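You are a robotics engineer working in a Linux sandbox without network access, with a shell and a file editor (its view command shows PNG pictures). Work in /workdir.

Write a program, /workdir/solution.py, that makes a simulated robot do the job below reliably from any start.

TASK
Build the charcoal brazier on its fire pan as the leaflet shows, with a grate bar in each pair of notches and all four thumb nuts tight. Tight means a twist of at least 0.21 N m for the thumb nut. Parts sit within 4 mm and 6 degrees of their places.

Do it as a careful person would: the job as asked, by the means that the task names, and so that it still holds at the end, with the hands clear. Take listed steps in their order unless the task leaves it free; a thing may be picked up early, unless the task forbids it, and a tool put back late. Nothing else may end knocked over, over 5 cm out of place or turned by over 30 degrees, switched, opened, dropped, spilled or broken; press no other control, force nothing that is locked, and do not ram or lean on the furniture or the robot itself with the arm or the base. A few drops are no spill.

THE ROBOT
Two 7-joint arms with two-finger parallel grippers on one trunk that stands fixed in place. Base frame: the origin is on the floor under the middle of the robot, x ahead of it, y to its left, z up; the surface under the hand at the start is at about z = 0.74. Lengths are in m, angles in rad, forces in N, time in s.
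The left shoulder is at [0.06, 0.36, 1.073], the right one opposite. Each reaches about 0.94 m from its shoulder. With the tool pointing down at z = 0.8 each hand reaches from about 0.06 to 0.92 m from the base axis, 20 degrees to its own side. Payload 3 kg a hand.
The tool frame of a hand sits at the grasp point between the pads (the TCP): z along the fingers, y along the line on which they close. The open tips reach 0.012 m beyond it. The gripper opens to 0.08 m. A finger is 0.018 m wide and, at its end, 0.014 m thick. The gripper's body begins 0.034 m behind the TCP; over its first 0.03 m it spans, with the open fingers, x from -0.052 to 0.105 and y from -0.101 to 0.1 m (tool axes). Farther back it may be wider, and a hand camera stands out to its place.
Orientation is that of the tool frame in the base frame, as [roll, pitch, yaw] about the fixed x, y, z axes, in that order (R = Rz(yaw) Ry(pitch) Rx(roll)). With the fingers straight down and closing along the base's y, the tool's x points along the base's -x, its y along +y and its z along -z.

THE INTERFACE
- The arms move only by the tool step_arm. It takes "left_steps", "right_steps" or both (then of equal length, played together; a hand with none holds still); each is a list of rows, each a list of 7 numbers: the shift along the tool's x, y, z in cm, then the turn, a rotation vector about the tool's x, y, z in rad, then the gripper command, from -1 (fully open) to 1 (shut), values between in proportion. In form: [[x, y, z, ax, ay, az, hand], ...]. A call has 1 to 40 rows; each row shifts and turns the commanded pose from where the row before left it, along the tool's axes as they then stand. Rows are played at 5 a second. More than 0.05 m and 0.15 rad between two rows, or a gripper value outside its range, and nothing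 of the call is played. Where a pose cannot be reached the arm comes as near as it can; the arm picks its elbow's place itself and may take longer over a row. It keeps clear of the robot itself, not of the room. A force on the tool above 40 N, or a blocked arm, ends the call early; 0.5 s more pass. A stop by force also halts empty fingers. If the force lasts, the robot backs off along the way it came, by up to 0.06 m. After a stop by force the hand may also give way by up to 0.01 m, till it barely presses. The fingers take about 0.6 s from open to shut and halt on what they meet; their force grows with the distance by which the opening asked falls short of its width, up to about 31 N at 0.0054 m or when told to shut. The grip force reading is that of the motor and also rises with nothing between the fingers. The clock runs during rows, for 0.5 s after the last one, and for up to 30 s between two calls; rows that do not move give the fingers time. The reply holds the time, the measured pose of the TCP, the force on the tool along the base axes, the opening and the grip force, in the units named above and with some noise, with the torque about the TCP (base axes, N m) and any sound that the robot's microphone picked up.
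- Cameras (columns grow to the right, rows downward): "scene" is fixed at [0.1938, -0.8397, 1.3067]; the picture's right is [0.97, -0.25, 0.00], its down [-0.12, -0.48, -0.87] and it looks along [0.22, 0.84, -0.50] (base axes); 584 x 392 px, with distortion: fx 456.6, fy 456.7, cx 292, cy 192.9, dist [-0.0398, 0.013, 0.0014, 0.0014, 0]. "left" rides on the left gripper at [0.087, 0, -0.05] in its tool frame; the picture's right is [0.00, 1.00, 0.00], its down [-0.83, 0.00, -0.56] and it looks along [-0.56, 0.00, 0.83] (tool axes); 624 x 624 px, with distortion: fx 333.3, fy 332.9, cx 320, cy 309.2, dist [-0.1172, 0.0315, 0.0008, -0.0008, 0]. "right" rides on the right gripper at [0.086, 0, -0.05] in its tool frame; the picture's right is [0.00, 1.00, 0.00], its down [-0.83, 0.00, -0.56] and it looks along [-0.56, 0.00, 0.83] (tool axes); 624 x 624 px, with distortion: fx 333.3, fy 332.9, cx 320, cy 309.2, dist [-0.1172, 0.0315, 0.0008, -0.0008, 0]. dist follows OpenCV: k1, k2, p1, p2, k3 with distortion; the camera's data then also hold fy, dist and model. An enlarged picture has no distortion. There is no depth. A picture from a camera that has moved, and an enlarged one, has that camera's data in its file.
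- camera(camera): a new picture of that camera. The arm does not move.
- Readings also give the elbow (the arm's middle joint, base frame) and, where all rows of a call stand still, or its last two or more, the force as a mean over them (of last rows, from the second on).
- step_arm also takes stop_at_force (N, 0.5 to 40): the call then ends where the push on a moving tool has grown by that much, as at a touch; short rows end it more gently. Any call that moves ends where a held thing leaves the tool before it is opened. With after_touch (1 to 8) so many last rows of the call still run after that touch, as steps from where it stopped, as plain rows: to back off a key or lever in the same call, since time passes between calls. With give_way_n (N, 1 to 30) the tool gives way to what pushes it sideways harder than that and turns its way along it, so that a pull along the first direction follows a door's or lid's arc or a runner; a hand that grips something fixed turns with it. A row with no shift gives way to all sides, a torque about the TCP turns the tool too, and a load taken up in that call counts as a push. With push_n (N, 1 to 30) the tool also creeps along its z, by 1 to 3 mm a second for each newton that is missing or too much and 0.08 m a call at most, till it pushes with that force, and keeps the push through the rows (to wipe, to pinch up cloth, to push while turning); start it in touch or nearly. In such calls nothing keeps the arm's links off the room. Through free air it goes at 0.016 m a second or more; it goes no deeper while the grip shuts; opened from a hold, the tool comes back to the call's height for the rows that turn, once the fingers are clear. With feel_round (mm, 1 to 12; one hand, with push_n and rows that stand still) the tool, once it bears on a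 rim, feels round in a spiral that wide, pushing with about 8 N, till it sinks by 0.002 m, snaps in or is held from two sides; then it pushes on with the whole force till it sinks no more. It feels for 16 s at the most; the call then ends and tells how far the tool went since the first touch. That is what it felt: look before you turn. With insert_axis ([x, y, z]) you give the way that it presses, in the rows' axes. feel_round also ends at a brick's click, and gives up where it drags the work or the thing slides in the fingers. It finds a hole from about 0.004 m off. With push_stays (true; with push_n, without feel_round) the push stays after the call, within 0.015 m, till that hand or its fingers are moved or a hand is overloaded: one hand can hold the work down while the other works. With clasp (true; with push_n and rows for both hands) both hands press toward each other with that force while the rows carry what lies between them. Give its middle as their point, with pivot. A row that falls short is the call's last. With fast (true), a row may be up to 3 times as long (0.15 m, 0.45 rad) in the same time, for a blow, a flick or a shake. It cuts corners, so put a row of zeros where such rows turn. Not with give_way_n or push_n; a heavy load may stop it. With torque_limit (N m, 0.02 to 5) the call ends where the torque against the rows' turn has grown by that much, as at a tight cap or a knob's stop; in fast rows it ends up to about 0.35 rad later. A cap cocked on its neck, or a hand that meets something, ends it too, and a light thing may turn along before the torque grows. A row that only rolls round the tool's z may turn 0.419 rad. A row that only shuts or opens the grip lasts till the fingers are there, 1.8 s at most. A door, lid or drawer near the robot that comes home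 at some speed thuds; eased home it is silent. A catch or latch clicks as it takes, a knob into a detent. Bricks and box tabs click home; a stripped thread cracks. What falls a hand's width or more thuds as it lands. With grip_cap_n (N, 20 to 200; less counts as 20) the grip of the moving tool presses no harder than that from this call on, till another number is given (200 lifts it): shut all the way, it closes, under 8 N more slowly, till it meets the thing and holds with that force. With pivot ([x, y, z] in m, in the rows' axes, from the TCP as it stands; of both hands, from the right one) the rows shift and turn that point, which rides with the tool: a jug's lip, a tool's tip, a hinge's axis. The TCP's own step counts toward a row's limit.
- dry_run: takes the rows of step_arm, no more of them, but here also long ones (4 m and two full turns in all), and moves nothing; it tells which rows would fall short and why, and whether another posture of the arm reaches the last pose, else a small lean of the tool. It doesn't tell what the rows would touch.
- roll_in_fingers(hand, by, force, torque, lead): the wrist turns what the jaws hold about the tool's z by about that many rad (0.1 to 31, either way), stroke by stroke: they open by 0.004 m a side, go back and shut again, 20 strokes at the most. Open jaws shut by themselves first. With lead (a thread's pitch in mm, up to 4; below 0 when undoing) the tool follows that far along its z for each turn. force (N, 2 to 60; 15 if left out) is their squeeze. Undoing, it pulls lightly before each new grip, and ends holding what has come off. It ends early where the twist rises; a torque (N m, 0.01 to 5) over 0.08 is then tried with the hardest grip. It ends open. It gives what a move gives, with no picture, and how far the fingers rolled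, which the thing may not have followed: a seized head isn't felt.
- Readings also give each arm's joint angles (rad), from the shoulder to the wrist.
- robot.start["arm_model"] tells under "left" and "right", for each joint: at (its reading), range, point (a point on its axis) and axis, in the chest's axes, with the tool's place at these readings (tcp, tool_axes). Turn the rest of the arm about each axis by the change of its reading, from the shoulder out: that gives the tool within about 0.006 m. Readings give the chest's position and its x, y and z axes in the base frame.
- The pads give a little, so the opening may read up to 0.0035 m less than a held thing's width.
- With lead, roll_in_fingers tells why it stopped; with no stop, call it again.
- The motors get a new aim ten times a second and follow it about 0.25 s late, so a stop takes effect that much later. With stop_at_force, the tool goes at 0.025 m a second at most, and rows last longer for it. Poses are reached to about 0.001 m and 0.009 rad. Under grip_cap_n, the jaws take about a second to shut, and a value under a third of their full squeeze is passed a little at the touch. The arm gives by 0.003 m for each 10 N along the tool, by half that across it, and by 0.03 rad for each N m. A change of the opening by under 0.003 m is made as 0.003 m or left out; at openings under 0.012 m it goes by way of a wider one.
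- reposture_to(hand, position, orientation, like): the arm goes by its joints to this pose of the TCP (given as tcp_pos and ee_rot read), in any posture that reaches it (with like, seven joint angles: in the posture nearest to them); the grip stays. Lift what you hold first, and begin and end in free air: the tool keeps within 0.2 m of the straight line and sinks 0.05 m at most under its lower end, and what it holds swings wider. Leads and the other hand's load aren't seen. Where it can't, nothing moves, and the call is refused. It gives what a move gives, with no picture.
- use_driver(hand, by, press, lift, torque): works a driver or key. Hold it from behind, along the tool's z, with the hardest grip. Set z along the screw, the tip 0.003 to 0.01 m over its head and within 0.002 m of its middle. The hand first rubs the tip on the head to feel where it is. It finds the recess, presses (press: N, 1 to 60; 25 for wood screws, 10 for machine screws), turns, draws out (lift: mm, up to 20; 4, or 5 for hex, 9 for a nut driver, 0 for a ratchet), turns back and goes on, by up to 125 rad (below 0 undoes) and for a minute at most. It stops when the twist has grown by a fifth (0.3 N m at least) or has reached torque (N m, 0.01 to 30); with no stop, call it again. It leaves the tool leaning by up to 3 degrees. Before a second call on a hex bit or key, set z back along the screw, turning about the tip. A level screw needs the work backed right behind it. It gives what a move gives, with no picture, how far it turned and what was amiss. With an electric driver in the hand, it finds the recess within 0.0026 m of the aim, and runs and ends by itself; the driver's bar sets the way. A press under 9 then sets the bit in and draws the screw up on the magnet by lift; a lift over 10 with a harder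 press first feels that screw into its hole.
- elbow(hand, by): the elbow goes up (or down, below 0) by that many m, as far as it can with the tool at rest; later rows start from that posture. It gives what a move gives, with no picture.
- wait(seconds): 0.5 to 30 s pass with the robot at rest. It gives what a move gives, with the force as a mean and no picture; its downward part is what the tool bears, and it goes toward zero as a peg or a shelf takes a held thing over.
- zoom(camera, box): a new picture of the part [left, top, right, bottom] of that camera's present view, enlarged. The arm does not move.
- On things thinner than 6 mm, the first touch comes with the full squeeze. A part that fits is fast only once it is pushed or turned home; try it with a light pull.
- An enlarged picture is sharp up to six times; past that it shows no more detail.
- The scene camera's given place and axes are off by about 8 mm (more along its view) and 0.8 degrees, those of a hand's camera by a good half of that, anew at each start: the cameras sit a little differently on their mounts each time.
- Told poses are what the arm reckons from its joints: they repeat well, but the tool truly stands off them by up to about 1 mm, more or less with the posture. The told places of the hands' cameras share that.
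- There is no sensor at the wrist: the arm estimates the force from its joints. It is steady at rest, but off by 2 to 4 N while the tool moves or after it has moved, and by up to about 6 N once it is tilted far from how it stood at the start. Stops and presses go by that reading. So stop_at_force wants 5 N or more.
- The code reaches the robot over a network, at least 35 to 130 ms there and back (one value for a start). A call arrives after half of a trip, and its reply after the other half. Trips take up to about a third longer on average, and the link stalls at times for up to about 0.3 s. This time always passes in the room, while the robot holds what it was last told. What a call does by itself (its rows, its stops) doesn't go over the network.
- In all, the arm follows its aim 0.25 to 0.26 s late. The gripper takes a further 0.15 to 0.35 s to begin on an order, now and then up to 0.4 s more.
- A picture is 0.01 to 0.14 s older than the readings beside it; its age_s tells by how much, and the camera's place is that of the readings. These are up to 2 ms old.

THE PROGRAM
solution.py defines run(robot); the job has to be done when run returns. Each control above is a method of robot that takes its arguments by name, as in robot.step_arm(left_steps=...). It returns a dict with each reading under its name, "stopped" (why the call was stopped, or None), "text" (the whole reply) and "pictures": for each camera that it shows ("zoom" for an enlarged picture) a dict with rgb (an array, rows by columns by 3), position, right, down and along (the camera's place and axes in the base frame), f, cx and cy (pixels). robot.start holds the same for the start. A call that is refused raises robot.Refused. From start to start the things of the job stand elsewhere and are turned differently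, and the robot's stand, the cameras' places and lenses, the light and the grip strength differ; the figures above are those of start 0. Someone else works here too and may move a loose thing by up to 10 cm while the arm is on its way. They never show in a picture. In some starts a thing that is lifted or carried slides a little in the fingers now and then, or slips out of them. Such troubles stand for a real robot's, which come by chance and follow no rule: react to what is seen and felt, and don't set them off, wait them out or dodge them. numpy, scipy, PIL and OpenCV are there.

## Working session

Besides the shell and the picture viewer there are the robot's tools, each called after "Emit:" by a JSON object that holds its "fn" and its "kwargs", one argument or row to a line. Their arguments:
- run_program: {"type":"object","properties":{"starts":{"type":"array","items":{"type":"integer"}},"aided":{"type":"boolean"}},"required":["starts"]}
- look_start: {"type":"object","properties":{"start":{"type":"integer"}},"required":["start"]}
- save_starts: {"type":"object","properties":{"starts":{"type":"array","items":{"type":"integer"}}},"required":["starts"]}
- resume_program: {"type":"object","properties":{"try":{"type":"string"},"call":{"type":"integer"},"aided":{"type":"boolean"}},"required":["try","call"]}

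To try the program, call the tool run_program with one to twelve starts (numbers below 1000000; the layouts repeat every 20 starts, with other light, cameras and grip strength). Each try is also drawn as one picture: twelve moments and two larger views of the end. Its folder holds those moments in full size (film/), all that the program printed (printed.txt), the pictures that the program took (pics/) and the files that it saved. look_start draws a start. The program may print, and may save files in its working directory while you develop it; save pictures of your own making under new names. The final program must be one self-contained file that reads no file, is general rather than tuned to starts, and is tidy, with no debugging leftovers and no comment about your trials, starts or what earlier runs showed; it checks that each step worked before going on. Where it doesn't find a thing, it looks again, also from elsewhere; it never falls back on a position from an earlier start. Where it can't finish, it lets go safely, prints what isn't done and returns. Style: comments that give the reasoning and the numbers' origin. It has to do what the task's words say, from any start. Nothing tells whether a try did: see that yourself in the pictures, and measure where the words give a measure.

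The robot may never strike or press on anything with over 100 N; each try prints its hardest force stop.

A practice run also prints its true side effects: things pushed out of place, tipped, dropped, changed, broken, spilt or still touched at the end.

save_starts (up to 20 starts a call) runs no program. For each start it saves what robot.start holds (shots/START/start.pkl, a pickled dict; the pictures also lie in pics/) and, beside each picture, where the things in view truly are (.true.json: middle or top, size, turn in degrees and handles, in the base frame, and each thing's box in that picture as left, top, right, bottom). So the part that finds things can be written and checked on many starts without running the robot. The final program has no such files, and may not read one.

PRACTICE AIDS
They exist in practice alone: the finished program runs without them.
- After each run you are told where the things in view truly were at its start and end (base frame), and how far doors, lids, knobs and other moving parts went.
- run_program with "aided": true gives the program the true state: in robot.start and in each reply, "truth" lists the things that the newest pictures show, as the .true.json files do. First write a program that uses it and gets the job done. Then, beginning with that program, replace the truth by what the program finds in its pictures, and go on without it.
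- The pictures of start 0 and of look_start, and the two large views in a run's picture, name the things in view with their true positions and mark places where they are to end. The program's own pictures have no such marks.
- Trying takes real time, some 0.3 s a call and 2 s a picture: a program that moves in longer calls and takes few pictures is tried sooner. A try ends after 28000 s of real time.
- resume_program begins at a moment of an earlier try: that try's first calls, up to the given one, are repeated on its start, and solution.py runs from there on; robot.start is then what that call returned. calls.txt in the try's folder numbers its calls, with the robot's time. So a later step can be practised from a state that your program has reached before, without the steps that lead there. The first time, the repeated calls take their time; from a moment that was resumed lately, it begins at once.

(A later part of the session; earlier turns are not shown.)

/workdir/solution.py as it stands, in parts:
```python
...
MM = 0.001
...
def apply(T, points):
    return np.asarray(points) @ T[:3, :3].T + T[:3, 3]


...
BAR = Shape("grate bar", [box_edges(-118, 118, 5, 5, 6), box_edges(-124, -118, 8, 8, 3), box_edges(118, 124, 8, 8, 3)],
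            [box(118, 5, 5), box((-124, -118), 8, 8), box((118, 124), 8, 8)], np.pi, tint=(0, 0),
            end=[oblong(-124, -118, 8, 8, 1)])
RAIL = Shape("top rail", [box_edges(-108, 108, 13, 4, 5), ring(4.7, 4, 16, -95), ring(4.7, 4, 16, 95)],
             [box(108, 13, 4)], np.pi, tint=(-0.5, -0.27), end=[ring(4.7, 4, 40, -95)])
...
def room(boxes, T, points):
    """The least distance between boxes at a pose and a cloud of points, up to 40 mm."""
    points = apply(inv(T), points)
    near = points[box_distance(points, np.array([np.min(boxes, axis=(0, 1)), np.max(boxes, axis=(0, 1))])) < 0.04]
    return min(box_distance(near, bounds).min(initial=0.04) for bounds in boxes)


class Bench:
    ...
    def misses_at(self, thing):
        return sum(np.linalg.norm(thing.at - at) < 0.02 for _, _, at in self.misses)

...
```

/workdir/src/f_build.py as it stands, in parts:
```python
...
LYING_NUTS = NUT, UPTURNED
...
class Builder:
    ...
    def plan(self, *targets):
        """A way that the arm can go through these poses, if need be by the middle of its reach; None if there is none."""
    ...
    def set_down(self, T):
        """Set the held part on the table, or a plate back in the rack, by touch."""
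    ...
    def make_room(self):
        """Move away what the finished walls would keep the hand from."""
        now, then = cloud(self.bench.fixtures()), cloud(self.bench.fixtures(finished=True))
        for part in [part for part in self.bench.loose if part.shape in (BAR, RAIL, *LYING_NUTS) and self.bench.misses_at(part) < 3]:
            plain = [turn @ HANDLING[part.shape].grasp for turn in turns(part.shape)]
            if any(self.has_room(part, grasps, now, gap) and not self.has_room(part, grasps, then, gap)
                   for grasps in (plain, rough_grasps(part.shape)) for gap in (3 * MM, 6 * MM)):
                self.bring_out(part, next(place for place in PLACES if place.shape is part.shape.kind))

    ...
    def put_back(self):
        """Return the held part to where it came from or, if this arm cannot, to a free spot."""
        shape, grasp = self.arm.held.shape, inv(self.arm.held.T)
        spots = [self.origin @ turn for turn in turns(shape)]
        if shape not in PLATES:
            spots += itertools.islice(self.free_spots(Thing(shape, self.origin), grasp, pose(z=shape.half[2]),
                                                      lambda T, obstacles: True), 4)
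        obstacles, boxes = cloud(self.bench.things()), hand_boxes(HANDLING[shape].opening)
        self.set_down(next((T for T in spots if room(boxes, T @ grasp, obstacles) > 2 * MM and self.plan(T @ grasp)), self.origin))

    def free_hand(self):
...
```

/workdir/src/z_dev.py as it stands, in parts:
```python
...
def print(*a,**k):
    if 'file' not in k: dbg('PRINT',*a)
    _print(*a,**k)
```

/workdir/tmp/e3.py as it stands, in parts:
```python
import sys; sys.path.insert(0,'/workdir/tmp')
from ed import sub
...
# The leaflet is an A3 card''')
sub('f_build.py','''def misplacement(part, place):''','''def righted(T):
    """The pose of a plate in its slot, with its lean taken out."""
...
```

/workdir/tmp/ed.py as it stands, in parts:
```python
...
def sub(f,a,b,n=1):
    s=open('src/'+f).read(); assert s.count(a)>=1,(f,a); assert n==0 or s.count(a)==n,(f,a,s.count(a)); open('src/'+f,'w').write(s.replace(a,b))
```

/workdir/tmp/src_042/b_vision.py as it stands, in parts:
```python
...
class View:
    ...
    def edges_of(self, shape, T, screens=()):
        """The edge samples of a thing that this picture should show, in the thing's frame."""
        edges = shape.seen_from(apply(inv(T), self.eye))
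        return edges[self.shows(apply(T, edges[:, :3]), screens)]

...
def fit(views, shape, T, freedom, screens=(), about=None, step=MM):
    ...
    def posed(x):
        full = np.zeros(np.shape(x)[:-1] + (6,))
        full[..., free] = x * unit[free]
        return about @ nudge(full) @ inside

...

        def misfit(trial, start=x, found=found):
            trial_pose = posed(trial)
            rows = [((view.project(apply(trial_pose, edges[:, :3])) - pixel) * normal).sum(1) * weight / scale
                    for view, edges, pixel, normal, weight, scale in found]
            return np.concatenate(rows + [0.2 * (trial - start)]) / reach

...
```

```bash
cd /workdir && cat > tmp/e4.py <<'E'
import sys; sys.path.insert(0,'/workdir/tmp')
from ed import sub
sub('b_vision.py','def misfit(trial, start=x, found=found):\n            trial_pose = posed(trial)','def misfit(guess, start=x, found=found):\n            T = posed(guess)')
sub('b_vision.py','apply(trial_pose, edges','apply(T, edges')
sub('b_vision.py','(trial - start)','(guess - start)')
sub('f_build.py','''        for part in [part for part in self.bench.loose if part.shape in (BAR, RAIL, *LYING_NUTS) and self.bench.misses_at(part) < 3]:
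''','''        later = [part for part in self.bench.loose if part.shape in (BAR, RAIL, *LYING_NUTS) and self.bench.misses_at(part) < 3]
        for part in later:
''')
sub('f_build.py','''        self.set_down(next((T for T in spots if room(boxes, T @ grasp, obstacles) > 2 * MM and self.plan(T @ grasp)), self.origin))
''','''        spots = (T for T in spots if room(boxes, T @ grasp, obstacles) > 2 * MM and self.plan(T @ grasp))
        self.set_down(next(spots, self.origin))
''')
E
python3 tmp/e4.py && ./build.sh "" && python3 -c "import solution" && cp solution.py tmp/final_043.py && awk 'length>130' solution.py | wc -l
```

```text
1871 solution.py
0
```

Emit:
{"fn": "run_program", "kwargs": {
  "starts": [300,301,302,303,304,305,306,307,308,309,310,311]
}}

```text
start 300: the program ran to its end; ended at 3395 s after 1981 calls; force stops 0; side effects: none; picture: runs/043_start300/film.png
truly, at the start (base frame, m): grooved post middle [0.567, 0.14, 0.785], turned 36.0 degrees; grate bar middle [0.229, 0.398, 0.748], turned -96.0 degrees; grooved post middle [0.301, -0.309, 0.785], turned -7.0 degrees; grate bar middle [0.291, 0.395, 0.748], turned -95.0 degrees; grooved post middle [0.252, -0.365, 0.785], turned 140.0 degrees; grate bar middle [0.352, 0.353, 0.748], turned -90.0 degrees; grooved post middle [0.335, -0.214, 0.785], turned -68.0 degrees; grate bar middle [0.394, 0.363, 0.748], turned -89.0 degrees; vented wind plate middle [0.498, -0.237, 0.791], turned -81.0 degrees; notched side plate middle [0.409, -0.25, 0.791], turned -81.0 degrees; top rail middle [0.443, 0.331, 0.744], turned -94.0 degrees; vented wind plate middle [0.543, -0.23, 0.791], turned -81.0 degrees; notched side plate middle [0.454, -0.243, 0.791], turned -81.0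 degrees; top rail middle [0.513, 0.37, 0.744], turned -79.0 degrees; thumb nut middle [0.572, 0.034, 0.747], turned 57.0 degrees; thumb nut middle [0.335, -0.141, 0.747], turned 145.0 degrees
truly, at the end (base frame, m): grooved post middle [0.573, 0.08, 0.809], turned -12.0 degrees; grate bar middle [0.397, 0.0, 0.845], turned 77.0 degrees; grooved post middle [0.523, -0.145, 0.809], turned -16.0 degrees; grate bar middle [0.436, -0.009, 0.845], turned 78.0 degrees; grooved post middle [0.338, -0.104, 0.809], turned 78.0 degrees; grate bar middle [0.514, -0.026, 0.845], turned -103.0 degrees; grooved post middle [0.388, 0.12, 0.809], turned -13.0 degrees; grate bar middle [0.475, -0.018, 0.845], turned -103.0 degrees; vented wind plate middle [0.363, 0.008, 0.807], turned -103.0 degrees; notched side plate middle [0.43, -0.124, 0.807], turned 168.0 degrees; top rail middle [0.431, -0.124, 0.858], turned 168.0 degrees; vented wind plate middle [0.548, -0.033, 0.807], turned -102.0 degrees; notched side plate middle [0.48, 0.1, 0.807], turned -12.0 degrees; top rail middle [0.48, 0.1, 0.858], turned -13.0 degrees; thumb nut middle [0.523, -0.145, 0.869], turned 98.0 degrees; thumb nut middle [0.335, -0.141, 0.747], turned 145.0 degrees
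Setback: the grate bar is no longer where it was.
Setback: the right arm could not reach where it was sent.
Setback: the left arm could not reach where it was sent.
Setback: no thumb nut was found that can be taken.
Setback: no thumb nut was found that can be taken.
Setback: no thumb nut was found that can be taken.
Setback: no thumb nut was found that can be taken.
Setback: no thumb nut was found that can be taken.
Setback: no thumb nut was found that can be taken.
Setback: no thumb nut was found that can be taken.
Setback: no thumb nut was found that can be taken.
Setback: no thumb nut was found that can be taken.
Setback: no thumb nut was found that can be taken.
Setback: no thumb nut was found that can be taken.
Setback: no thumb nut was found that can be taken.
Not done. Still to be built in: 1 x thumb nut

start 301: the program ran to its end; ended at 2732 s after 1537 calls; force stops 0; side effects: none; picture: runs/043_start301/film.png
truly, at the start (base frame, m): grooved post middle [0.4, -0.129, 0.785], turned -32.0 degrees; grate bar middle [0.293, 0.426, 0.748], turned -84.0 degrees; grooved post middle [0.393, -0.263, 0.785], turned 95.0 degrees; grate bar middle [0.338, 0.405, 0.748], turned -90.0 degrees; grooved post middle [0.406, -0.359, 0.785], turned -45.0 degrees; grate bar middle [0.387, 0.39, 0.748], turned 93.0 degrees; grooved post middle [0.313, -0.241, 0.785], turned -63.0 degrees; grate bar middle [0.43, 0.422, 0.748], turned -88.0 degrees; vented wind plate middle [0.556, -0.218, 0.791], turned -89.0 degrees; notched side plate middle [0.466, -0.219, 0.791], turned -89.0 degrees; top rail middle [0.478, 0.408, 0.744], turned -94.0 degrees; vented wind plate middle [0.601, -0.217, 0.791], turned -89.0 degrees; notched side plate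 middle [0.511, -0.218, 0.791], turned -89.0 degrees; top rail middle [0.654, 0.467, 0.744], turned 142.0 degrees; thumb nut middle [0.602, 0.273, 0.747], turned -60.0 degrees; thumb nut middle [0.327, -0.345, 0.747], turned -171.0 degrees
truly, at the end (base frame, m): grooved post middle [0.544, 0.224, 0.809], turned -1.0 degrees; grate bar middle [0.389, 0.11, 0.845], turned -90.0 degrees; grooved post middle [0.544, -0.005, 0.809], turned 90.0 degrees; grate bar middle [0.429, 0.11, 0.845], turned -90.0 degrees; grooved post middle [0.353, -0.005, 0.809], turned 0.0 degrees; grate bar middle [0.469, 0.11, 0.845], turned 90.0 degrees; grooved post middle [0.354, 0.225, 0.809], turned -1.0 degrees; grate bar middle [0.509, 0.109, 0.845], turned -90.0 degrees; vented wind plate middle [0.544, 0.109, 0.807], turned -90.0 degrees; notched side plate middle [0.449, -0.005, 0.807], turned 180.0 degrees; top rail middle [0.449, 0.225, 0.858], turned 0.0 degrees; vented wind plate middle [0.354, 0.109, 0.807], turned -90.0 degrees; notched side plate middle [0.449, 0.224, 0.807], turned 0.0 degrees; top rail middle [0.448, -0.005, 0.858], turned 179.0 degrees; thumb nut middle [0.354, -0.005, 0.869], turned 16.0 degrees; thumb nut middle [0.544, -0.006, 0.869], turned -169.0 degrees
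Setback: the thumb nut slipped out of the fingers.
Setback: the notched side plate slipped out of the fingers.
Setback: the thumb nut lay upside down.
The brazier is built and its four nuts are tight.

start 302: the program ran to its end; ended at 2394 s after 1332 calls; force stops 0; side effects: none; picture: runs/043_start302/film.png
truly, at the start (base frame, m): grooved post middle [0.337, -0.088, 0.785], turned -106.0 degrees; grate bar middle [0.351, 0.335, 0.748], turned -92.0 degrees; grooved post middle [0.413, -0.272, 0.785], turned 150.0 degrees; grate bar middle [0.388, 0.31, 0.748], turned -90.0 degrees; grooved post middle [0.41, -0.398, 0.785], turned -93.0 degrees; grate bar middle [0.435, 0.292, 0.748], turned -95.0 degrees; grooved post middle [0.412, -0.331, 0.785], turned -23.0 degrees; grate bar middle [0.497, 0.341, 0.748], turned -94.0 degrees; vented wind plate middle [0.587, -0.276, 0.791], turned -80.0 degrees; notched side plate middle [0.499, -0.292, 0.791], turned -80.0 degrees; top rail middle [0.547, 0.311, 0.744], turned -91.0 degrees; vented wind plate middle [0.632, -0.268, 0.791], turned -80.0 degrees; notched side plate middle [0.543, -0.284, 0.791], turned -80.0 degrees; top rail middle [0.617, 0.414, 0.744], turned -86.0 degrees; thumb nut middle [0.787, 0.329, 0.747], turned -12.0 degrees; thumb nut middle [0.531, -0.16, 0.747], turned 148.0 degrees
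truly, at the end (base frame, m): grooved post middle [0.595, 0.124, 0.809], turned -180.0 degrees; grate bar middle [0.44, 0.011, 0.845], turned -90.0 degrees; grooved post middle [0.405, 0.126, 0.809], turned -180.0 degrees; grate bar middle [0.481, 0.009, 0.845], turned -90.0 degrees; grooved post middle [0.404, -0.105, 0.809], turned 1.0 degrees; grate bar middle [0.519, 0.008, 0.845], turned -90.0 degrees; grooved post middle [0.594, -0.106, 0.809], turned -2.0 degrees; grate bar middle [0.56, 0.009, 0.845], turned -90.0 degrees; vented wind plate middle [0.595, 0.01, 0.807], turned -90.0 degrees; notched side plate middle [0.5, -0.105, 0.807], turned 180.0 degrees; top rail middle [0.5, -0.105, 0.858], turned 180.0 degrees; vented wind plate middle [0.405, 0.01, 0.807], turned -91.0 degrees; notched side plate middle [0.5, 0.125, 0.807], turned 0.0 degrees; top rail middle [0.501, 0.125, 0.858], turned 0.0 degrees; thumb nut middle [0.594, -0.106, 0.869], turned -32.0 degrees; thumb nut middle [0.404, -0.105, 0.869], turned 85.0 degrees
Setback: the post slipped out of the fingers.
Setback: the grate bar slipped out of the fingers.
The brazier is built and its four nuts are tight.

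start 303: the program ran to its end; ended at 2169 s after 1204 calls; force stops 0; side effects: none; picture: runs/043_start303/film.png
truly, at the start (base frame, m): grooved post middle [0.674, -0.196, 0.785], turned -89.0 degrees; grate bar middle [0.277, 0.466, 0.748], turned -90.0 degrees; grooved post middle [0.45, -0.109, 0.785], turned 99.0 degrees; grate bar middle [0.339, 0.411, 0.748], turned -95.0 degrees; grooved post middle [0.384, -0.115, 0.785], turned -60.0 degrees; grate bar middle [0.391, 0.359, 0.748], turned -94.0 degrees; grooved post middle [0.454, -0.452, 0.785], turned -132.0 degrees; grate bar middle [0.441, 0.366, 0.748], turned -85.0 degrees; vented wind plate middle [0.494, -0.262, 0.791], turned -78.0 degrees; notched side plate middle [0.407, -0.282, 0.791], turned -78.0 degrees; top rail middle [0.493, 0.425, 0.744], turned 88.0 degrees; vented wind plate middle [0.538, -0.252, 0.791], turned -78.0 degrees; notched side plate middle [0.45, -0.272, 0.791], turned -78.0 degrees; top rail middle [0.56, 0.385, 0.744], turned -86.0 degrees; thumb nut middle [0.568, 0.238, 0.747], turned 118.0 degrees; thumb nut middle [0.598, 0.027, 0.747], turned -62.0 degrees
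truly, at the end (base frame, m): grooved post middle [0.354, 0.176, 0.809], turned -90.0 degrees; grate bar middle [0.389, 0.06, 0.845], turned 89.0 degrees; grooved post middle [0.544, 0.174, 0.809], turned 178.0 degrees; grate bar middle [0.429, 0.059, 0.845], turned -91.0 degrees; grooved post middle [0.353, -0.055, 0.809], turned -90.0 degrees; grate bar middle [0.508, 0.059, 0.845], turned -91.0 degrees; grooved post middle [0.543, -0.056, 0.809], turned -89.0 degrees; grate bar middle [0.469, 0.059, 0.845], turned -91.0 degrees; vented wind plate middle [0.354, 0.061, 0.807], turned -90.0 degrees; notched side plate middle [0.448, -0.056, 0.807], turned 179.0 degrees; top rail middle [0.45, 0.176, 0.858], turned 179.0 degrees; vented wind plate middle [0.543, 0.059, 0.807], turned -90.0 degrees; notched side plate middle [0.45, 0.175, 0.807], turned 0.0 degrees; top rail middle [0.448, -0.055, 0.858], turned 179.0 degrees; thumb nut middle [0.542, -0.056, 0.869], turned -82.0 degrees; thumb nut middle [0.545, 0.174, 0.869], turned -130.0 degrees
The brazier is built and its four nuts are tight.

start 304: the program ran to its end; ended at 2403 s after 1245 calls; force stops 0; side effects: none; picture: runs/043_start304/film.png
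truly, at the start (base frame, m): grooved post middle [0.312, -0.047, 0.785], turned 172.0 degrees; grate bar middle [0.223, 0.329, 0.748], turned -86.0 degrees; grooved post middle [0.261, -0.038, 0.785], turned 156.0 degrees; grate bar middle [0.282, 0.478, 0.748], turned -88.0 degrees; grooved post middle [0.249, 0.04, 0.785], turned 54.0 degrees; grate bar middle [0.335, 0.468, 0.748], turned -88.0 degrees; grooved post middle [0.416, -0.268, 0.785], turned -62.0 degrees; grate bar middle [0.38, 0.438, 0.748], turned -87.0 degrees; vented wind plate middle [0.508, -0.132, 0.791], turned -114.0 degrees; notched side plate middle [0.426, -0.095, 0.791], turned -114.0 degrees; top rail middle [0.435, 0.573, 0.744], turned -88.0 degrees; vented wind plate middle [0.549, -0.151, 0.791], turned -114.0 degrees; notched side plate middle [0.467, -0.114, 0.791], turned -114.0 degrees; top rail middle [0.637, 0.548, 0.744], turned -22.0 degrees; thumb nut middle [0.479, 0.374, 0.747], turned -45.0 degrees; thumb nut middle [0.33, -0.233, 0.747], turned -57.0 degrees
truly, at the end (base frame, m): grooved post middle [0.494, 0.043, 0.809], turned -180.0 degrees; grate bar middle [0.339, 0.16, 0.845], turned 90.0 degrees; grooved post middle [0.304, 0.044, 0.809], turned 180.0 degrees; grate bar middle [0.379, 0.16, 0.845], turned -90.0 degrees; grooved post middle [0.304, 0.275, 0.809], turned 0.0 degrees; grate bar middle [0.419, 0.159, 0.845], turned -90.0 degrees; grooved post middle [0.494, 0.274, 0.809], turned -3.0 degrees; grate bar middle [0.459, 0.159, 0.845], turned -91.0 degrees; vented wind plate middle [0.493, 0.16, 0.807], turned -90.0 degrees; notched side plate middle [0.399, 0.044, 0.807], turned 0.0 degrees; top rail middle [0.398, 0.045, 0.858], turned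 0.0 degrees; vented wind plate middle [0.304, 0.159, 0.807], turned -90.0 degrees; notched side plate middle [0.4, 0.274, 0.807], turned 0.0 degrees; top rail middle [0.4, 0.274, 0.858], turned 0.0 degrees; thumb nut middle [0.495, 0.274, 0.869], turned -16.0 degrees; thumb nut middle [0.305, 0.275, 0.869], turned -32.0 degrees
The brazier is built and its four nuts are tight.

start 305: the program ran to its end; ended at 2182 s after 1179 calls; force stops 0; side effects: none; picture: runs/043_start305/film.png
truly, at the start (base frame, m): grooved post middle [0.349, -0.117, 0.785], turned 87.0 degrees; grate bar middle [0.322, 0.281, 0.748], turned -88.0 degrees; grooved post middle [0.422, -0.331, 0.785], turned -154.0 degrees; grate bar middle [0.38, 0.36, 0.748], turned -93.0 degrees; grooved post middle [0.324, -0.339, 0.785], turned 4.0 degrees; grate bar middle [0.433, 0.35, 0.748], turned 85.0 degrees; grooved post middle [0.484, -0.108, 0.785], turned 143.0 degrees; grate bar middle [0.486, 0.346, 0.748], turned -89.0 degrees; vented wind plate middle [0.606, -0.285, 0.791], turned -114.0 degrees; notched side plate middle [0.523, -0.249, 0.791], turned -114.0 degrees; top rail middle [0.528, 0.364, 0.744], turned -91.0 degrees; vented wind plate middle [0.647, -0.303, 0.791], turned -114.0 degrees; notched side plate middle [0.564, -0.267, 0.791], turned -114.0 degrees; top rail middle [0.59, 0.357, 0.744], turned -87.0 degrees; thumb nut middle [0.72, 0.428, 0.747], turned -19.0 degrees; thumb nut middle [0.331, 0.057, 0.747], turned -144.0 degrees
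truly, at the end (base frame, m): grooved post middle [0.593, 0.174, 0.809], turned 90.0 degrees; grate bar middle [0.559, 0.06, 0.845], turned -90.0 degrees; grooved post middle [0.593, -0.056, 0.809], turned -89.0 degrees; grate bar middle [0.479, 0.059, 0.845], turned -90.0 degrees; grooved post middle [0.403, -0.055, 0.809], turned 0.0 degrees; grate bar middle [0.519, 0.059, 0.845], turned 90.0 degrees; grooved post middle [0.403, 0.174, 0.809], turned 91.0 degrees; grate bar middle [0.439, 0.059, 0.845], turned -90.0 degrees; vented wind plate middle [0.403, 0.059, 0.807], turned -90.0 degrees; notched side plate middle [0.498, 0.174, 0.807], turned 0.0 degrees; top rail middle [0.499, 0.174, 0.858], turned 0.0 degrees; vented wind plate middle [0.593, 0.06, 0.807], turned -90.0 degrees; notched side plate middle [0.499, -0.056, 0.807], turned 180.0 degrees; top rail middle [0.499, -0.055, 0.858], turned 0.0 degrees; thumb nut middle [0.593, 0.175, 0.869], turned -89.0 degrees; thumb nut middle [0.593, -0.055, 0.869], turned 100.0 degrees
The brazier is built and its four nuts are tight.

start 306: the program ran to its end; ended at 2434 s after 1291 calls; force stops 0; side effects: none; picture: runs/043_start306/film.png
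truly, at the start (base frame, m): grooved post middle [0.26, -0.298, 0.785], turned 150.0 degrees; grate bar middle [0.225, 0.128, 0.748], turned -85.0 degrees; grooved post middle [0.239, -0.388, 0.785], turned -40.0 degrees; grate bar middle [0.284, 0.306, 0.748], turned -92.0 degrees; grooved post middle [0.391, -0.428, 0.785], turned 98.0 degrees; grate bar middle [0.324, 0.29, 0.748], turned -92.0 degrees; grooved post middle [0.549, -0.458, 0.785], turned 18.0 degrees; grate bar middle [0.369, 0.296, 0.748], turned -89.0 degrees; vented wind plate middle [0.477, -0.313, 0.791], turned -98.0 degrees; notched side plate middle [0.388, -0.301, 0.791], turned -98.0 degrees; top rail middle [0.433, 0.245, 0.744], turned -92.0 degrees; vented wind plate middle [0.522, -0.319, 0.791], turned -98.0 degrees; notched side plate middle [0.432, -0.307, 0.791], turned -98.0 degrees; top rail middle [0.537, 0.359, 0.744], turned 60.0 degrees; thumb nut middle [0.531, 0.161, 0.747], turned 156.0 degrees; thumb nut middle [0.33, -0.54, 0.747], turned 109.0 degrees
truly, at the end (base frame, m): grooved post middle [0.494, -0.157, 0.809], turned 179.0 degrees; grate bar middle [0.339, -0.043, 0.845], turned -90.0 degrees; grooved post middle [0.304, -0.156, 0.809], turned 0.0 degrees; grate bar middle [0.419, -0.041, 0.845], turned -90.0 degrees; grooved post middle [0.305, 0.074, 0.809], turned 89.0 degrees; grate bar middle [0.459, -0.042, 0.845], turned -90.0 degrees; grooved post middle [0.494, 0.073, 0.809], turned 91.0 degrees; grate bar middle [0.379, -0.042, 0.845], turned -90.0 degrees; vented wind plate middle [0.305, -0.042, 0.807], turned -90.0 degrees; notched side plate middle [0.399, -0.156, 0.807], turned 180.0 degrees; top rail middle [0.399, -0.157, 0.858],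 turned 180.0 degrees; vented wind plate middle [0.494, -0.041, 0.807], turned -90.0 degrees; notched side plate middle [0.399, 0.073, 0.807], turned 0.0 degrees; top rail middle [0.398, 0.073, 0.858], turned 180.0 degrees; thumb nut middle [0.494, 0.073, 0.869], turned 158.0 degrees; thumb nut middle [0.304, -0.157, 0.869], turned 177.0 degrees
Setback: the top rail is no longer where it was.
The brazier is built and its four nuts are tight.

start 307: the program ran to its end; ended at 2270 s after 1247 calls; force stops 0; side effects: none; picture: runs/043_start307/film.png
truly, at the start (base frame, m): grooved post middle [0.313, -0.106, 0.785], turned -143.0 degrees; grate bar middle [0.277, 0.419, 0.748], turned -99.0 degrees; grooved post middle [0.397, -0.1, 0.785], turned -41.0 degrees; grate bar middle [0.338, 0.438, 0.748], turned -92.0 degrees; grooved post middle [0.529, -0.351, 0.785], turned -8.0 degrees; grate bar middle [0.377, 0.431, 0.748], turned -92.0 degrees; grooved post middle [0.41, -0.205, 0.785], turned -152.0 degrees; grate bar middle [0.437, 0.388, 0.748], turned -91.0 degrees; vented wind plate middle [0.572, -0.178, 0.791], turned -75.0 degrees; notched side plate middle [0.485, -0.201, 0.791], turned -75.0 degrees; top rail middle [0.488, 0.46, 0.744], turned -84.0 degrees; vented wind plate middle [0.616, -0.167, 0.791], turned -75.0 degrees; notched side plate middle [0.529, -0.19, 0.791], turned -75.0 degrees; top rail middle [0.561, 0.398, 0.744], turned -89.0 degrees; thumb nut middle [0.613, 0.304, 0.747], turned -12.0 degrees; thumb nut middle [0.412, -0.274, 0.747], turned -179.0 degrees
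truly, at the end (base frame, m): grooved post middle [0.545, 0.224, 0.809], turned -90.0 degrees; grate bar middle [0.389, 0.11, 0.845], turned 90.0 degrees; grooved post middle [0.543, -0.005, 0.809], turned -91.0 degrees; grate bar middle [0.429, 0.109, 0.845], turned -90.0 degrees; grooved post middle [0.354, 0.225, 0.809], turned 0.0 degrees; grate bar middle [0.469, 0.109, 0.845], turned -90.0 degrees; grooved post middle [0.354, -0.005, 0.809], turned -90.0 degrees; grate bar middle [0.509, 0.109, 0.845], turned -90.0 degrees; vented wind plate middle [0.354, 0.111, 0.807], turned -90.0 degrees; notched side plate middle [0.45, 0.225, 0.807], turned 0.0 degrees; top rail middle [0.448, -0.006, 0.858], turned 0.0 degrees; vented wind plate middle [0.545, 0.109, 0.807], turned -90.0 degrees; notched side plate middle [0.449, -0.005, 0.807], turned -180.0 degrees; top rail middle [0.449, 0.224, 0.858], turned 0.0 degrees; thumb nut middle [0.543, -0.006, 0.869], turned -123.0 degrees; thumb nut middle [0.354, 0.225, 0.869], turned -133.0 degrees
Setback: the post slipped out of the fingers.
The brazier is built and its four nuts are tight.

start 308: the program ran to its end; ended at 2803 s after 1510 calls; force stops 0; side effects: none; picture: runs/043_start308/film.png
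truly, at the start (base frame, m): grooved post middle [0.415, -0.207, 0.785], turned 125.0 degrees; grate bar middle [0.339, 0.314, 0.748], turned -89.0 degrees; grooved post middle [0.434, -0.459, 0.785], turned 117.0 degrees; grate bar middle [0.381, 0.329, 0.748], turned -90.0 degrees; grooved post middle [0.461, -0.377, 0.785], turned 169.0 degrees; grate bar middle [0.42, 0.348, 0.748], turned -90.0 degrees; grooved post middle [0.327, -0.305, 0.785], turned 152.0 degrees; grate bar middle [0.476, 0.295, 0.748], turned -93.0 degrees; vented wind plate middle [0.6, -0.297, 0.791], turned -89.0 degrees; notched side plate middle [0.51, -0.298, 0.791], turned -89.0 degrees; top rail middle [0.555, 0.346, 0.744], turned -77.0 degrees; vented wind plate middle [0.645, -0.296, 0.791], turned -89.0 degrees; notched side plate middle [0.555, -0.297, 0.791], turned -89.0 degrees; top rail middle [0.801, 0.316, 0.744], turned -166.0 degrees; thumb nut middle [0.672, 0.18, 0.747], turned 148.0 degrees; thumb nut middle [0.358, -0.17, 0.747], turned -39.0 degrees
truly, at the end (base frame, m): grooved post middle [0.403, -0.105, 0.809], turned -90.0 degrees; grate bar middle [0.48, 0.01, 0.845], turned -90.0 degrees; grooved post middle [0.405, 0.125, 0.809], turned 179.0 degrees; grate bar middle [0.439, 0.01, 0.845], turned -90.0 degrees; grooved post middle [0.593, -0.106, 0.809], turned -90.0 degrees; grate bar middle [0.519, 0.01, 0.845], turned -90.0 degrees; grooved post middle [0.594, 0.124, 0.809], turned 177.0 degrees; grate bar middle [0.559, 0.01, 0.845], turned -90.0 degrees; vented wind plate middle [0.593, 0.009, 0.807], turned -90.0 degrees; notched side plate middle [0.499, 0.125, 0.807], turned 0.0 degrees; top rail middle [0.498, -0.106, 0.858], turned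 180.0 degrees; vented wind plate middle [0.404, 0.01, 0.807], turned -90.0 degrees; notched side plate middle [0.499, -0.106, 0.807], turned 180.0 degrees; top rail middle [0.5, 0.125, 0.858], turned 180.0 degrees; thumb nut middle [0.403, -0.105, 0.869], turned -39.0 degrees; thumb nut middle [0.404, 0.125, 0.869], turned -165.0 degrees
Setback: the post slipped out of the fingers.
Setback: the fallen post slipped out of the fingers.
Setback: the grate bar slipped out of the fingers.
Setback: the right arm could not reach where it was sent.
The brazier is built and its four nuts are tight.

start 309: the program ran to its end; ended at 2518 s after 1322 calls; force stops 0; side effects: none; picture: runs/043_start309/film.png
truly, at the start (base frame, m): grooved post middle [0.447, -0.385, 0.785], turned 76.0 degrees; grate bar middle [0.285, 0.333, 0.748], turned -89.0 degrees; grooved post middle [0.509, -0.446, 0.785], turned 139.0 degrees; grate bar middle [0.331, 0.285, 0.748], turned -94.0 degrees; grooved post middle [0.36, -0.237, 0.785], turned -110.0 degrees; grate bar middle [0.383, 0.331, 0.748], turned -89.0 degrees; grooved post middle [0.375, -0.289, 0.785], turned -157.0 degrees; grate bar middle [0.427, 0.324, 0.748], turned -90.0 degrees; vented wind plate middle [0.584, -0.274, 0.791], turned -88.0 degrees; notched side plate middle [0.494, -0.277, 0.791], turned -88.0 degrees; top rail middle [0.498, 0.337, 0.744], turned -89.0 degrees; vented wind plate middle [0.629, -0.273, 0.791], turned -88.0 degrees; notched side plate middle [0.539, -0.276, 0.791], turned -88.0 degrees; top rail middle [0.557, 0.34, 0.744], turned -88.0 degrees; thumb nut middle [0.666, 0.156, 0.747], turned 89.0 degrees; thumb nut middle [0.337, -0.374, 0.747],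 turned 153.0 degrees
truly, at the end (base frame, m): grooved post middle [0.538, -0.108, 0.809], turned 89.0 degrees; grate bar middle [0.387, 0.011, 0.845], turned -91.0 degrees; grate bar middle [0.426, 0.009, 0.845], turned -91.0 degrees; grooved post middle [0.544, 0.122, 0.809], turned -90.0 degrees; grate bar middle [0.506, 0.007, 0.845], turned -91.0 degrees; grooved post middle [0.348, -0.104, 0.809], turned -92.0 degrees; grate bar middle [0.467, 0.009, 0.845], turned -91.0 degrees; vented wind plate middle [0.542, 0.007, 0.807], turned -91.0 degrees; notched side plate middle [0.444, -0.106, 0.807], turned 178.0 degrees; top rail middle [0.448, 0.123, 0.858], turned -1.0 degrees; vented wind plate middle [0.351, 0.011, 0.807], turned -91.0 degrees; notched side plate middle [0.448, 0.124, 0.807], turned -1.0 degrees; top rail middle [0.444, -0.106, 0.858], turned 179.0 degrees; thumb nut middle [0.538, -0.108, 0.869], turned 6.0 degrees; thumb nut middle [0.348, -0.104, 0.869], turned -179.0 degrees; slotted plate holder middle [0.562, -0.275, 0.753], turned -88.0 degrees
Setback: the thumb nut does not sit in its place.
The brazier is built and its four nuts are tight.

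start 310: the program ran to its end; ended at 2272 s after 1251 calls; force stops 0; side effects: none; picture: runs/043_start310/film.png
truly, at the start (base frame, m): grooved post middle [0.408, -0.157, 0.785], turned -127.0 degrees; grate bar middle [0.299, 0.414, 0.748], turned -90.0 degrees; grooved post middle [0.399, -0.226, 0.785], turned -175.0 degrees; grate bar middle [0.346, 0.346, 0.748], turned -89.0 degrees; grooved post middle [0.373, -0.379, 0.785], turned -78.0 degrees; grate bar middle [0.388, 0.357, 0.748], turned -90.0 degrees; grooved post middle [0.608, -0.111, 0.785], turned 34.0 degrees; grate bar middle [0.422, 0.39, 0.748], turned -91.0 degrees; vented wind plate middle [0.578, -0.258, 0.791], turned -98.0 degrees; notched side plate middle [0.489, -0.245, 0.791], turned -98.0 degrees; top rail middle [0.476, 0.367, 0.744], turned -88.0 degrees; vented wind plate middle [0.623, -0.264, 0.791], turned -98.0 degrees; notched side plate middle [0.533, -0.252, 0.791], turned -98.0 degrees; top rail middle [0.559, 0.365, 0.744], turned -95.0 degrees; thumb nut middle [0.606, -0.014, 0.747], turned 82.0 degrees; thumb nut middle [0.414, -0.305, 0.747], turned 161.0 degrees
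truly, at the end (base frame, m): grooved post middle [0.543, 0.175, 0.809], turned -90.0 degrees; grate bar middle [0.389, 0.06, 0.845], turned -90.0 degrees; grooved post middle [0.545, -0.055, 0.809], turned -90.0 degrees; grate bar middle [0.508, 0.06, 0.845], turned -90.0 degrees; grooved post middle [0.354, -0.056, 0.809], turned 1.0 degrees; grate bar middle [0.429, 0.059, 0.845], turned -90.0 degrees; grooved post middle [0.353, 0.174, 0.809], turned -1.0 degrees; grate bar middle [0.468, 0.06, 0.845], turned -89.0 degrees; vented wind plate middle [0.543, 0.059, 0.807], turned -89.0 degrees; notched side plate middle [0.447, 0.175, 0.807], turned 0.0 degrees; top rail middle [0.45, -0.056, 0.858], turned -180.0 degrees; vented wind plate middle [0.354, 0.06, 0.807], turned -89.0 degrees; notched side plate middle [0.449, -0.056, 0.807], turned -180.0 degrees; top rail middle [0.448, 0.174, 0.858], turned 0.0 degrees; thumb nut middle [0.353, 0.174, 0.869], turned -44.0 degrees; thumb nut middle [0.354, -0.056, 0.869], turned -153.0 degrees
The brazier is built and its four nuts are tight.

start 311: the program ran to its end; ended at 3213 s after 1916 calls; force stops 0; side effects: none; picture: runs/043_start311/film.png
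truly, at the start (base frame, m): grooved post middle [0.595, 0.03, 0.785], turned 28.0 degrees; grate bar middle [0.241, 0.198, 0.748], turned 86.0 degrees; grooved post middle [0.48, -0.109, 0.785], turned 20.0 degrees; grate bar middle [0.291, 0.381, 0.748], turned -93.0 degrees; grooved post middle [0.393, -0.387, 0.785], turned -85.0 degrees; grate bar middle [0.34, 0.386, 0.748], turned -90.0 degrees; grooved post middle [0.336, -0.332, 0.785], turned 148.0 degrees; grate bar middle [0.378, 0.356, 0.748], turned -89.0 degrees; vented wind plate middle [0.512, -0.252, 0.791], turned -101.0 degrees; notched side plate middle [0.423, -0.235, 0.791], turned -101.0 degrees; top rail middle [0.427, 0.358, 0.744], turned -92.0 degrees; vented wind plate middle [0.556, -0.26, 0.791], turned -101.0 degrees; notched side plate middle [0.468, -0.243, 0.791], turned -101.0 degrees; top rail middle [0.502, 0.359, 0.744], turned -76.0 degrees; thumb nut middle [0.602, 0.25, 0.747], turned -171.0 degrees; thumb nut middle [0.335, -0.145, 0.747], turned -28.0 degrees
truly, at the end (base frame, m): grooved post middle [0.495, 0.175, 0.809], turned 0.0 degrees; grate bar middle [0.459, 0.061, 0.845], turned 90.0 degrees; grooved post middle [0.304, 0.176, 0.809], turned -1.0 degrees; grate bar middle [0.339, 0.062, 0.845], turned 90.0 degrees; grooved post middle [0.493, -0.055, 0.809], turned 0.0 degrees; grate bar middle [0.379, 0.061, 0.845], turned -90.0 degrees; grooved post middle [0.303, -0.055, 0.809], turned 180.0 degrees; grate bar middle [0.419, 0.06, 0.845], turned -91.0 degrees; vented wind plate middle [0.304, 0.061, 0.807], turned -90.0 degrees; notched side plate middle [0.398, -0.055, 0.807], turned 180.0 degrees; top rail middle [0.399, 0.175, 0.858], turned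 0.0 degrees; vented wind plate middle [0.494, 0.06, 0.807], turned -90.0 degrees; notched side plate middle [0.4, 0.175, 0.807], turned 0.0 degrees; top rail middle [0.399, -0.054, 0.858], turned 179.0 degrees; thumb nut middle [0.495, 0.175, 0.869], turned 129.0 degrees; thumb nut middle [0.305, 0.176, 0.869], turned -19.0 degrees
Setback: the thumb nut slipped out of the fingers.
Setback: the left arm could not reach where it was sent.
Setback: the grate bar slipped out of the fingers.
Setback: the thumb nut slipped out of the fingers.
Setback: no thumb nut was found that can be taken.
Setback: no thumb nut was found that can be taken.
Setback: no thumb nut was found that can be taken.
Setback: no thumb nut was found that can be taken.
Setback: no thumb nut was found that can be taken.
Setback: no thumb nut was found that can be taken.
Setback: no thumb nut was found that can be taken.
Setback: no thumb nut was found that can be taken.
Setback: no thumb nut was found that can be taken.
Setback: no thumb nut was found that can be taken.
Setback: no thumb nut was found that can be taken.
Setback: no thumb nut was found that can be taken.
Not done. Still to be built in: 1 x thumb nut
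```

```bash
cd /workdir; ls runs/043_start300/film | tr '\n' ' '; python3 -c "
from PIL import Image
print(Image.open('runs/043_start300/film.png').size)"
```

```text
00_0s.png 01_51s.png 02_167s.png 03_282s.png 04_456s.png 05_716s.png 06_1106s.png 07_1365s.png 08_1681s.png 09_2128s.png 10_3001s.png 11_3395s.png (1280, 1000)
```

View /workdir/runs/043_start300/film.png

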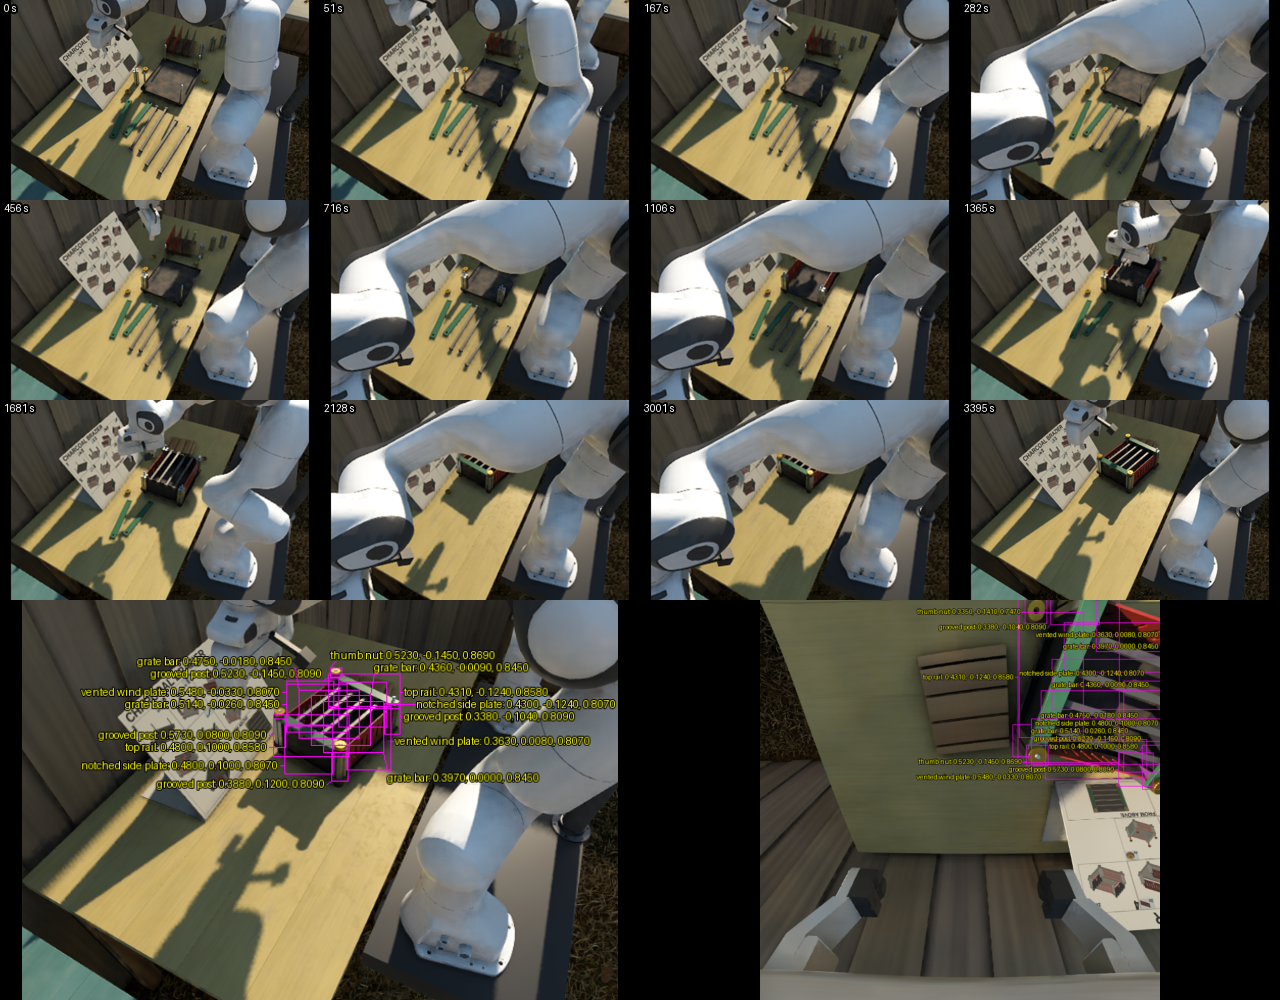

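View /workdir/runs/043_start311/film.png

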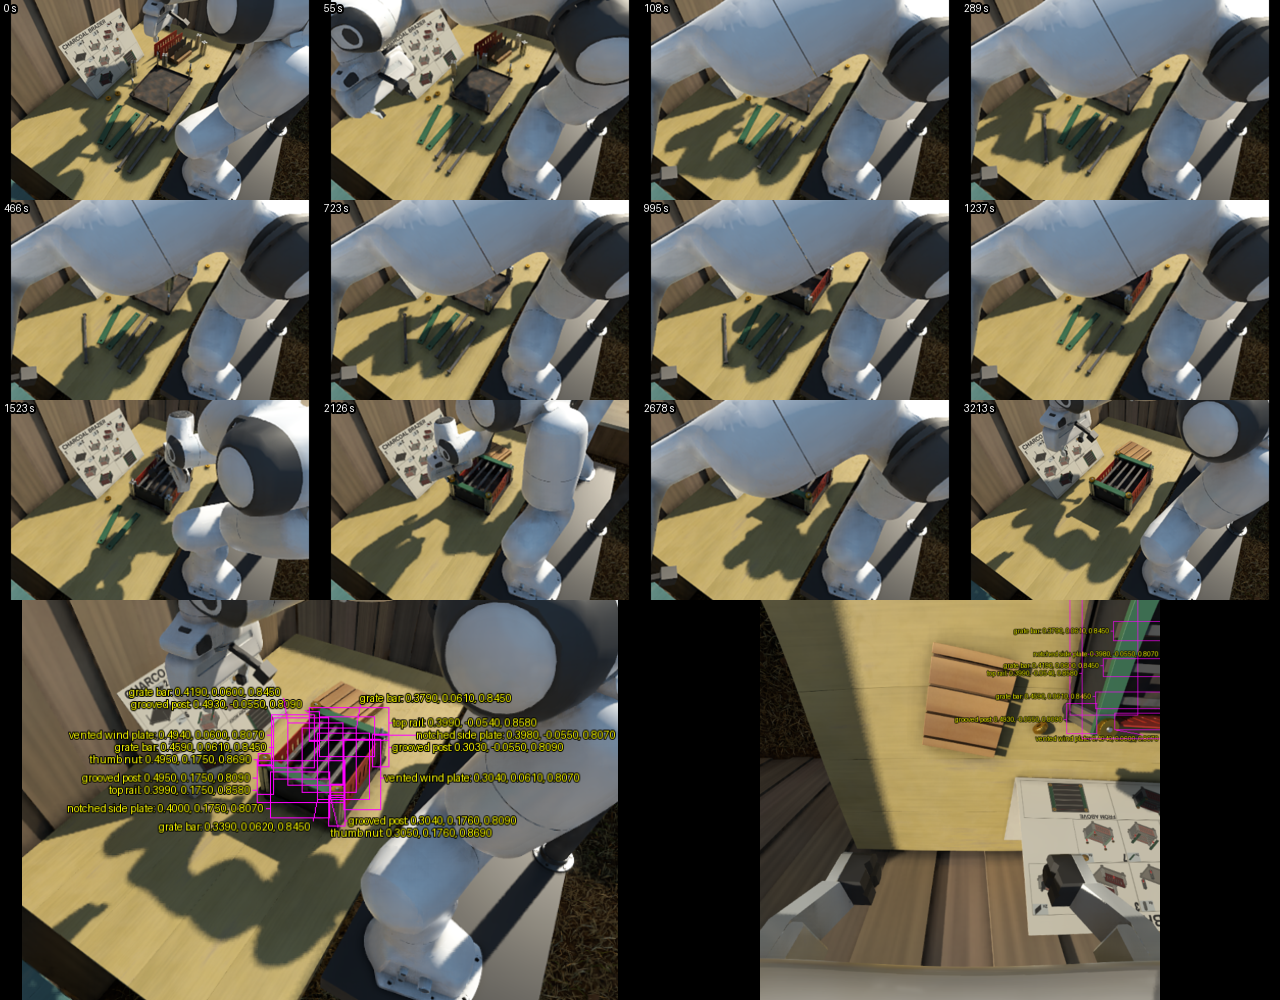

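View /workdir/runs/043_start309/film.png

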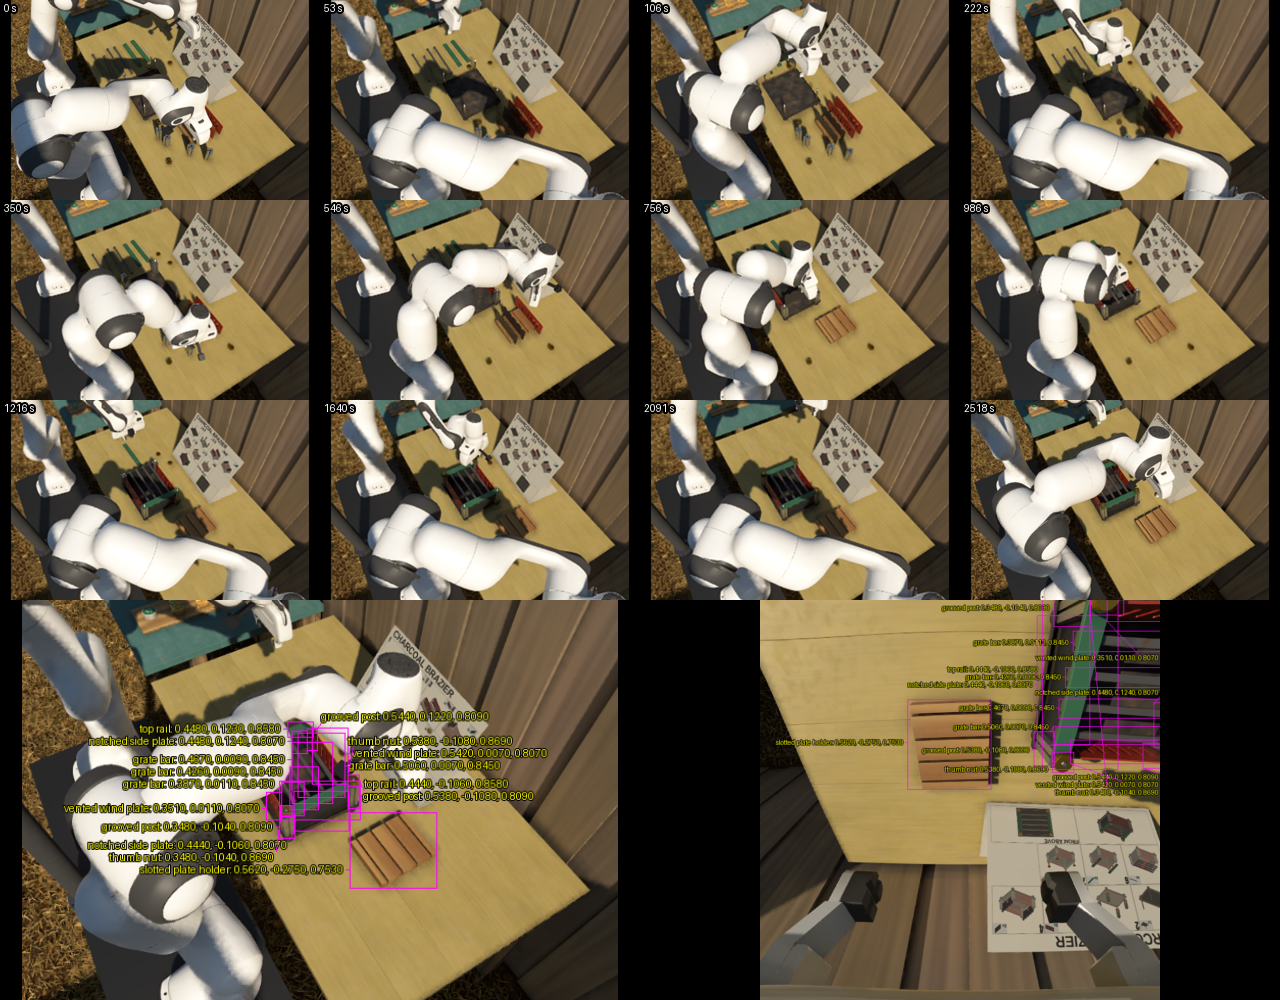

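```bash
cd /workdir && head -5 runs/043_start300/calls.txt; python3 - <<'E'
import os
d='runs/043_start300/'
print([x for x in os.listdir(d)][:10])
fs=sorted([x[:-5] for x in os.listdir(d+'pics') if x.endswith('json')],key=lambda x:int(x.split('_')[0])); print(len(fs),fs[:8],fs[-3:])
L=[l.split() for l in open(d+'calls.txt')]
print([(l[0],l[1]) for l in L if 'reposture_to' in l][:80])
E
cat runs/043_start300/pics/$(ls runs/043_start300/pics | grep json | sed -n 100p) | head -c 600
```

```text
1 1.0 s step_arm
2 4.1 s reposture_to
3 5.5 s step_arm
4 7.7 s reposture_to
5 7.8 s dry_run
['film', 'calls.txt', 'solution.py', 'printed.txt', 'pics', 'film.png']
632 ['000_left', '000_scene', '000_right', '009_left', '012_left', '013_zoom', '014_zoom', '015_zoom'] ['2045_zoom', '2048_left', '2049_zoom']
[('2', '4.1'), ('4', '7.7'), ('67', '60.8'), ('68', '63.8'), ('132', '145.3'), ('133', '147.6'), ('144', '217.9'), ('145', '220.2'), ('170', '287.4'), ('171', '290.4'), ('175', '314.5'), ('176', '317.5'), ('180', '337.2'), ('181', '339.4'), ('233', '459.1'), ('234', '462.1'), ('288', '587.3'), ('289', '589.7'), ('299', '652.4'), ('300', '655.4'), ('311', '716.0'), ('312', '718.4'), ('390', '837.7'), ('440', '917.1'), ('441', '920.1'), ('763', '1332.0'), ('764', '1334.9'), ('845', '1458.4'), ('865', '1476.0'), ('866', '1479.0'), ('879', '1509.4'), ('880', '1511.8'), ('1139', '1847.7'), ('1140', '1850.7'), ('1191', '2105.7'), ('1225', '2142.6'), ('1226', '2144.9'), ('1239', '2174.0'), ('1240', '2177.0'), ('1289', '2250.3'), ('1290', '2252.7'), ('1339', '2503.7'), ('1359', '2520.3'), ('1360', '2522.7'), ('1373', '2547.1'), ('1374', '2549.3'), ('1484', '2830.4'), ('1504', '2846.2'), ('1505', '2848.4'), ('1518', '2863.8'), ('1519', '2866.2'), ('1529', '2879.9'), ('1549', '2896.6'), ('1550',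 '2899.0'), ('1563', '2914.6'), ('1564', '2916.8'), ('1574', '2929.9'), ('1594', '2945.8'), ('1595', '2948.0'), ('1608', '2964.1'), ('1609', '2966.5'), ('1619', '2979.7'), ('1639', '2996.4'), ('1640', '2998.7'), ('1653', '3014.6'), ('1654', '3016.8'), ('1664', '3031.6'), ('1684', '3048.1'), ('1685', '3050.3'), ('1698', '3066.1'), ('1699', '3068.3'), ('1709', '3082.1'), ('1729', '3098.4'), ('1730', '3100.7'), ('1743', '3115.8'), ('1744', '3118.8'), ('1754', '3133.3'), ('1774', '3150.8'), ('1775', '3153.2'), ('1788', '3169.2')]
{"position": [0.5006, -0.136, 0.9855], "right": [-0.0012, -0.9999, 0.0125], "down": [-0.8308, 0.008, 0.5565], "along": [-0.5566, -0.0097, -0.8308], "f": 865.9, "cx": 302.5, "cy": -54.1, "age_s": 0.041}
```

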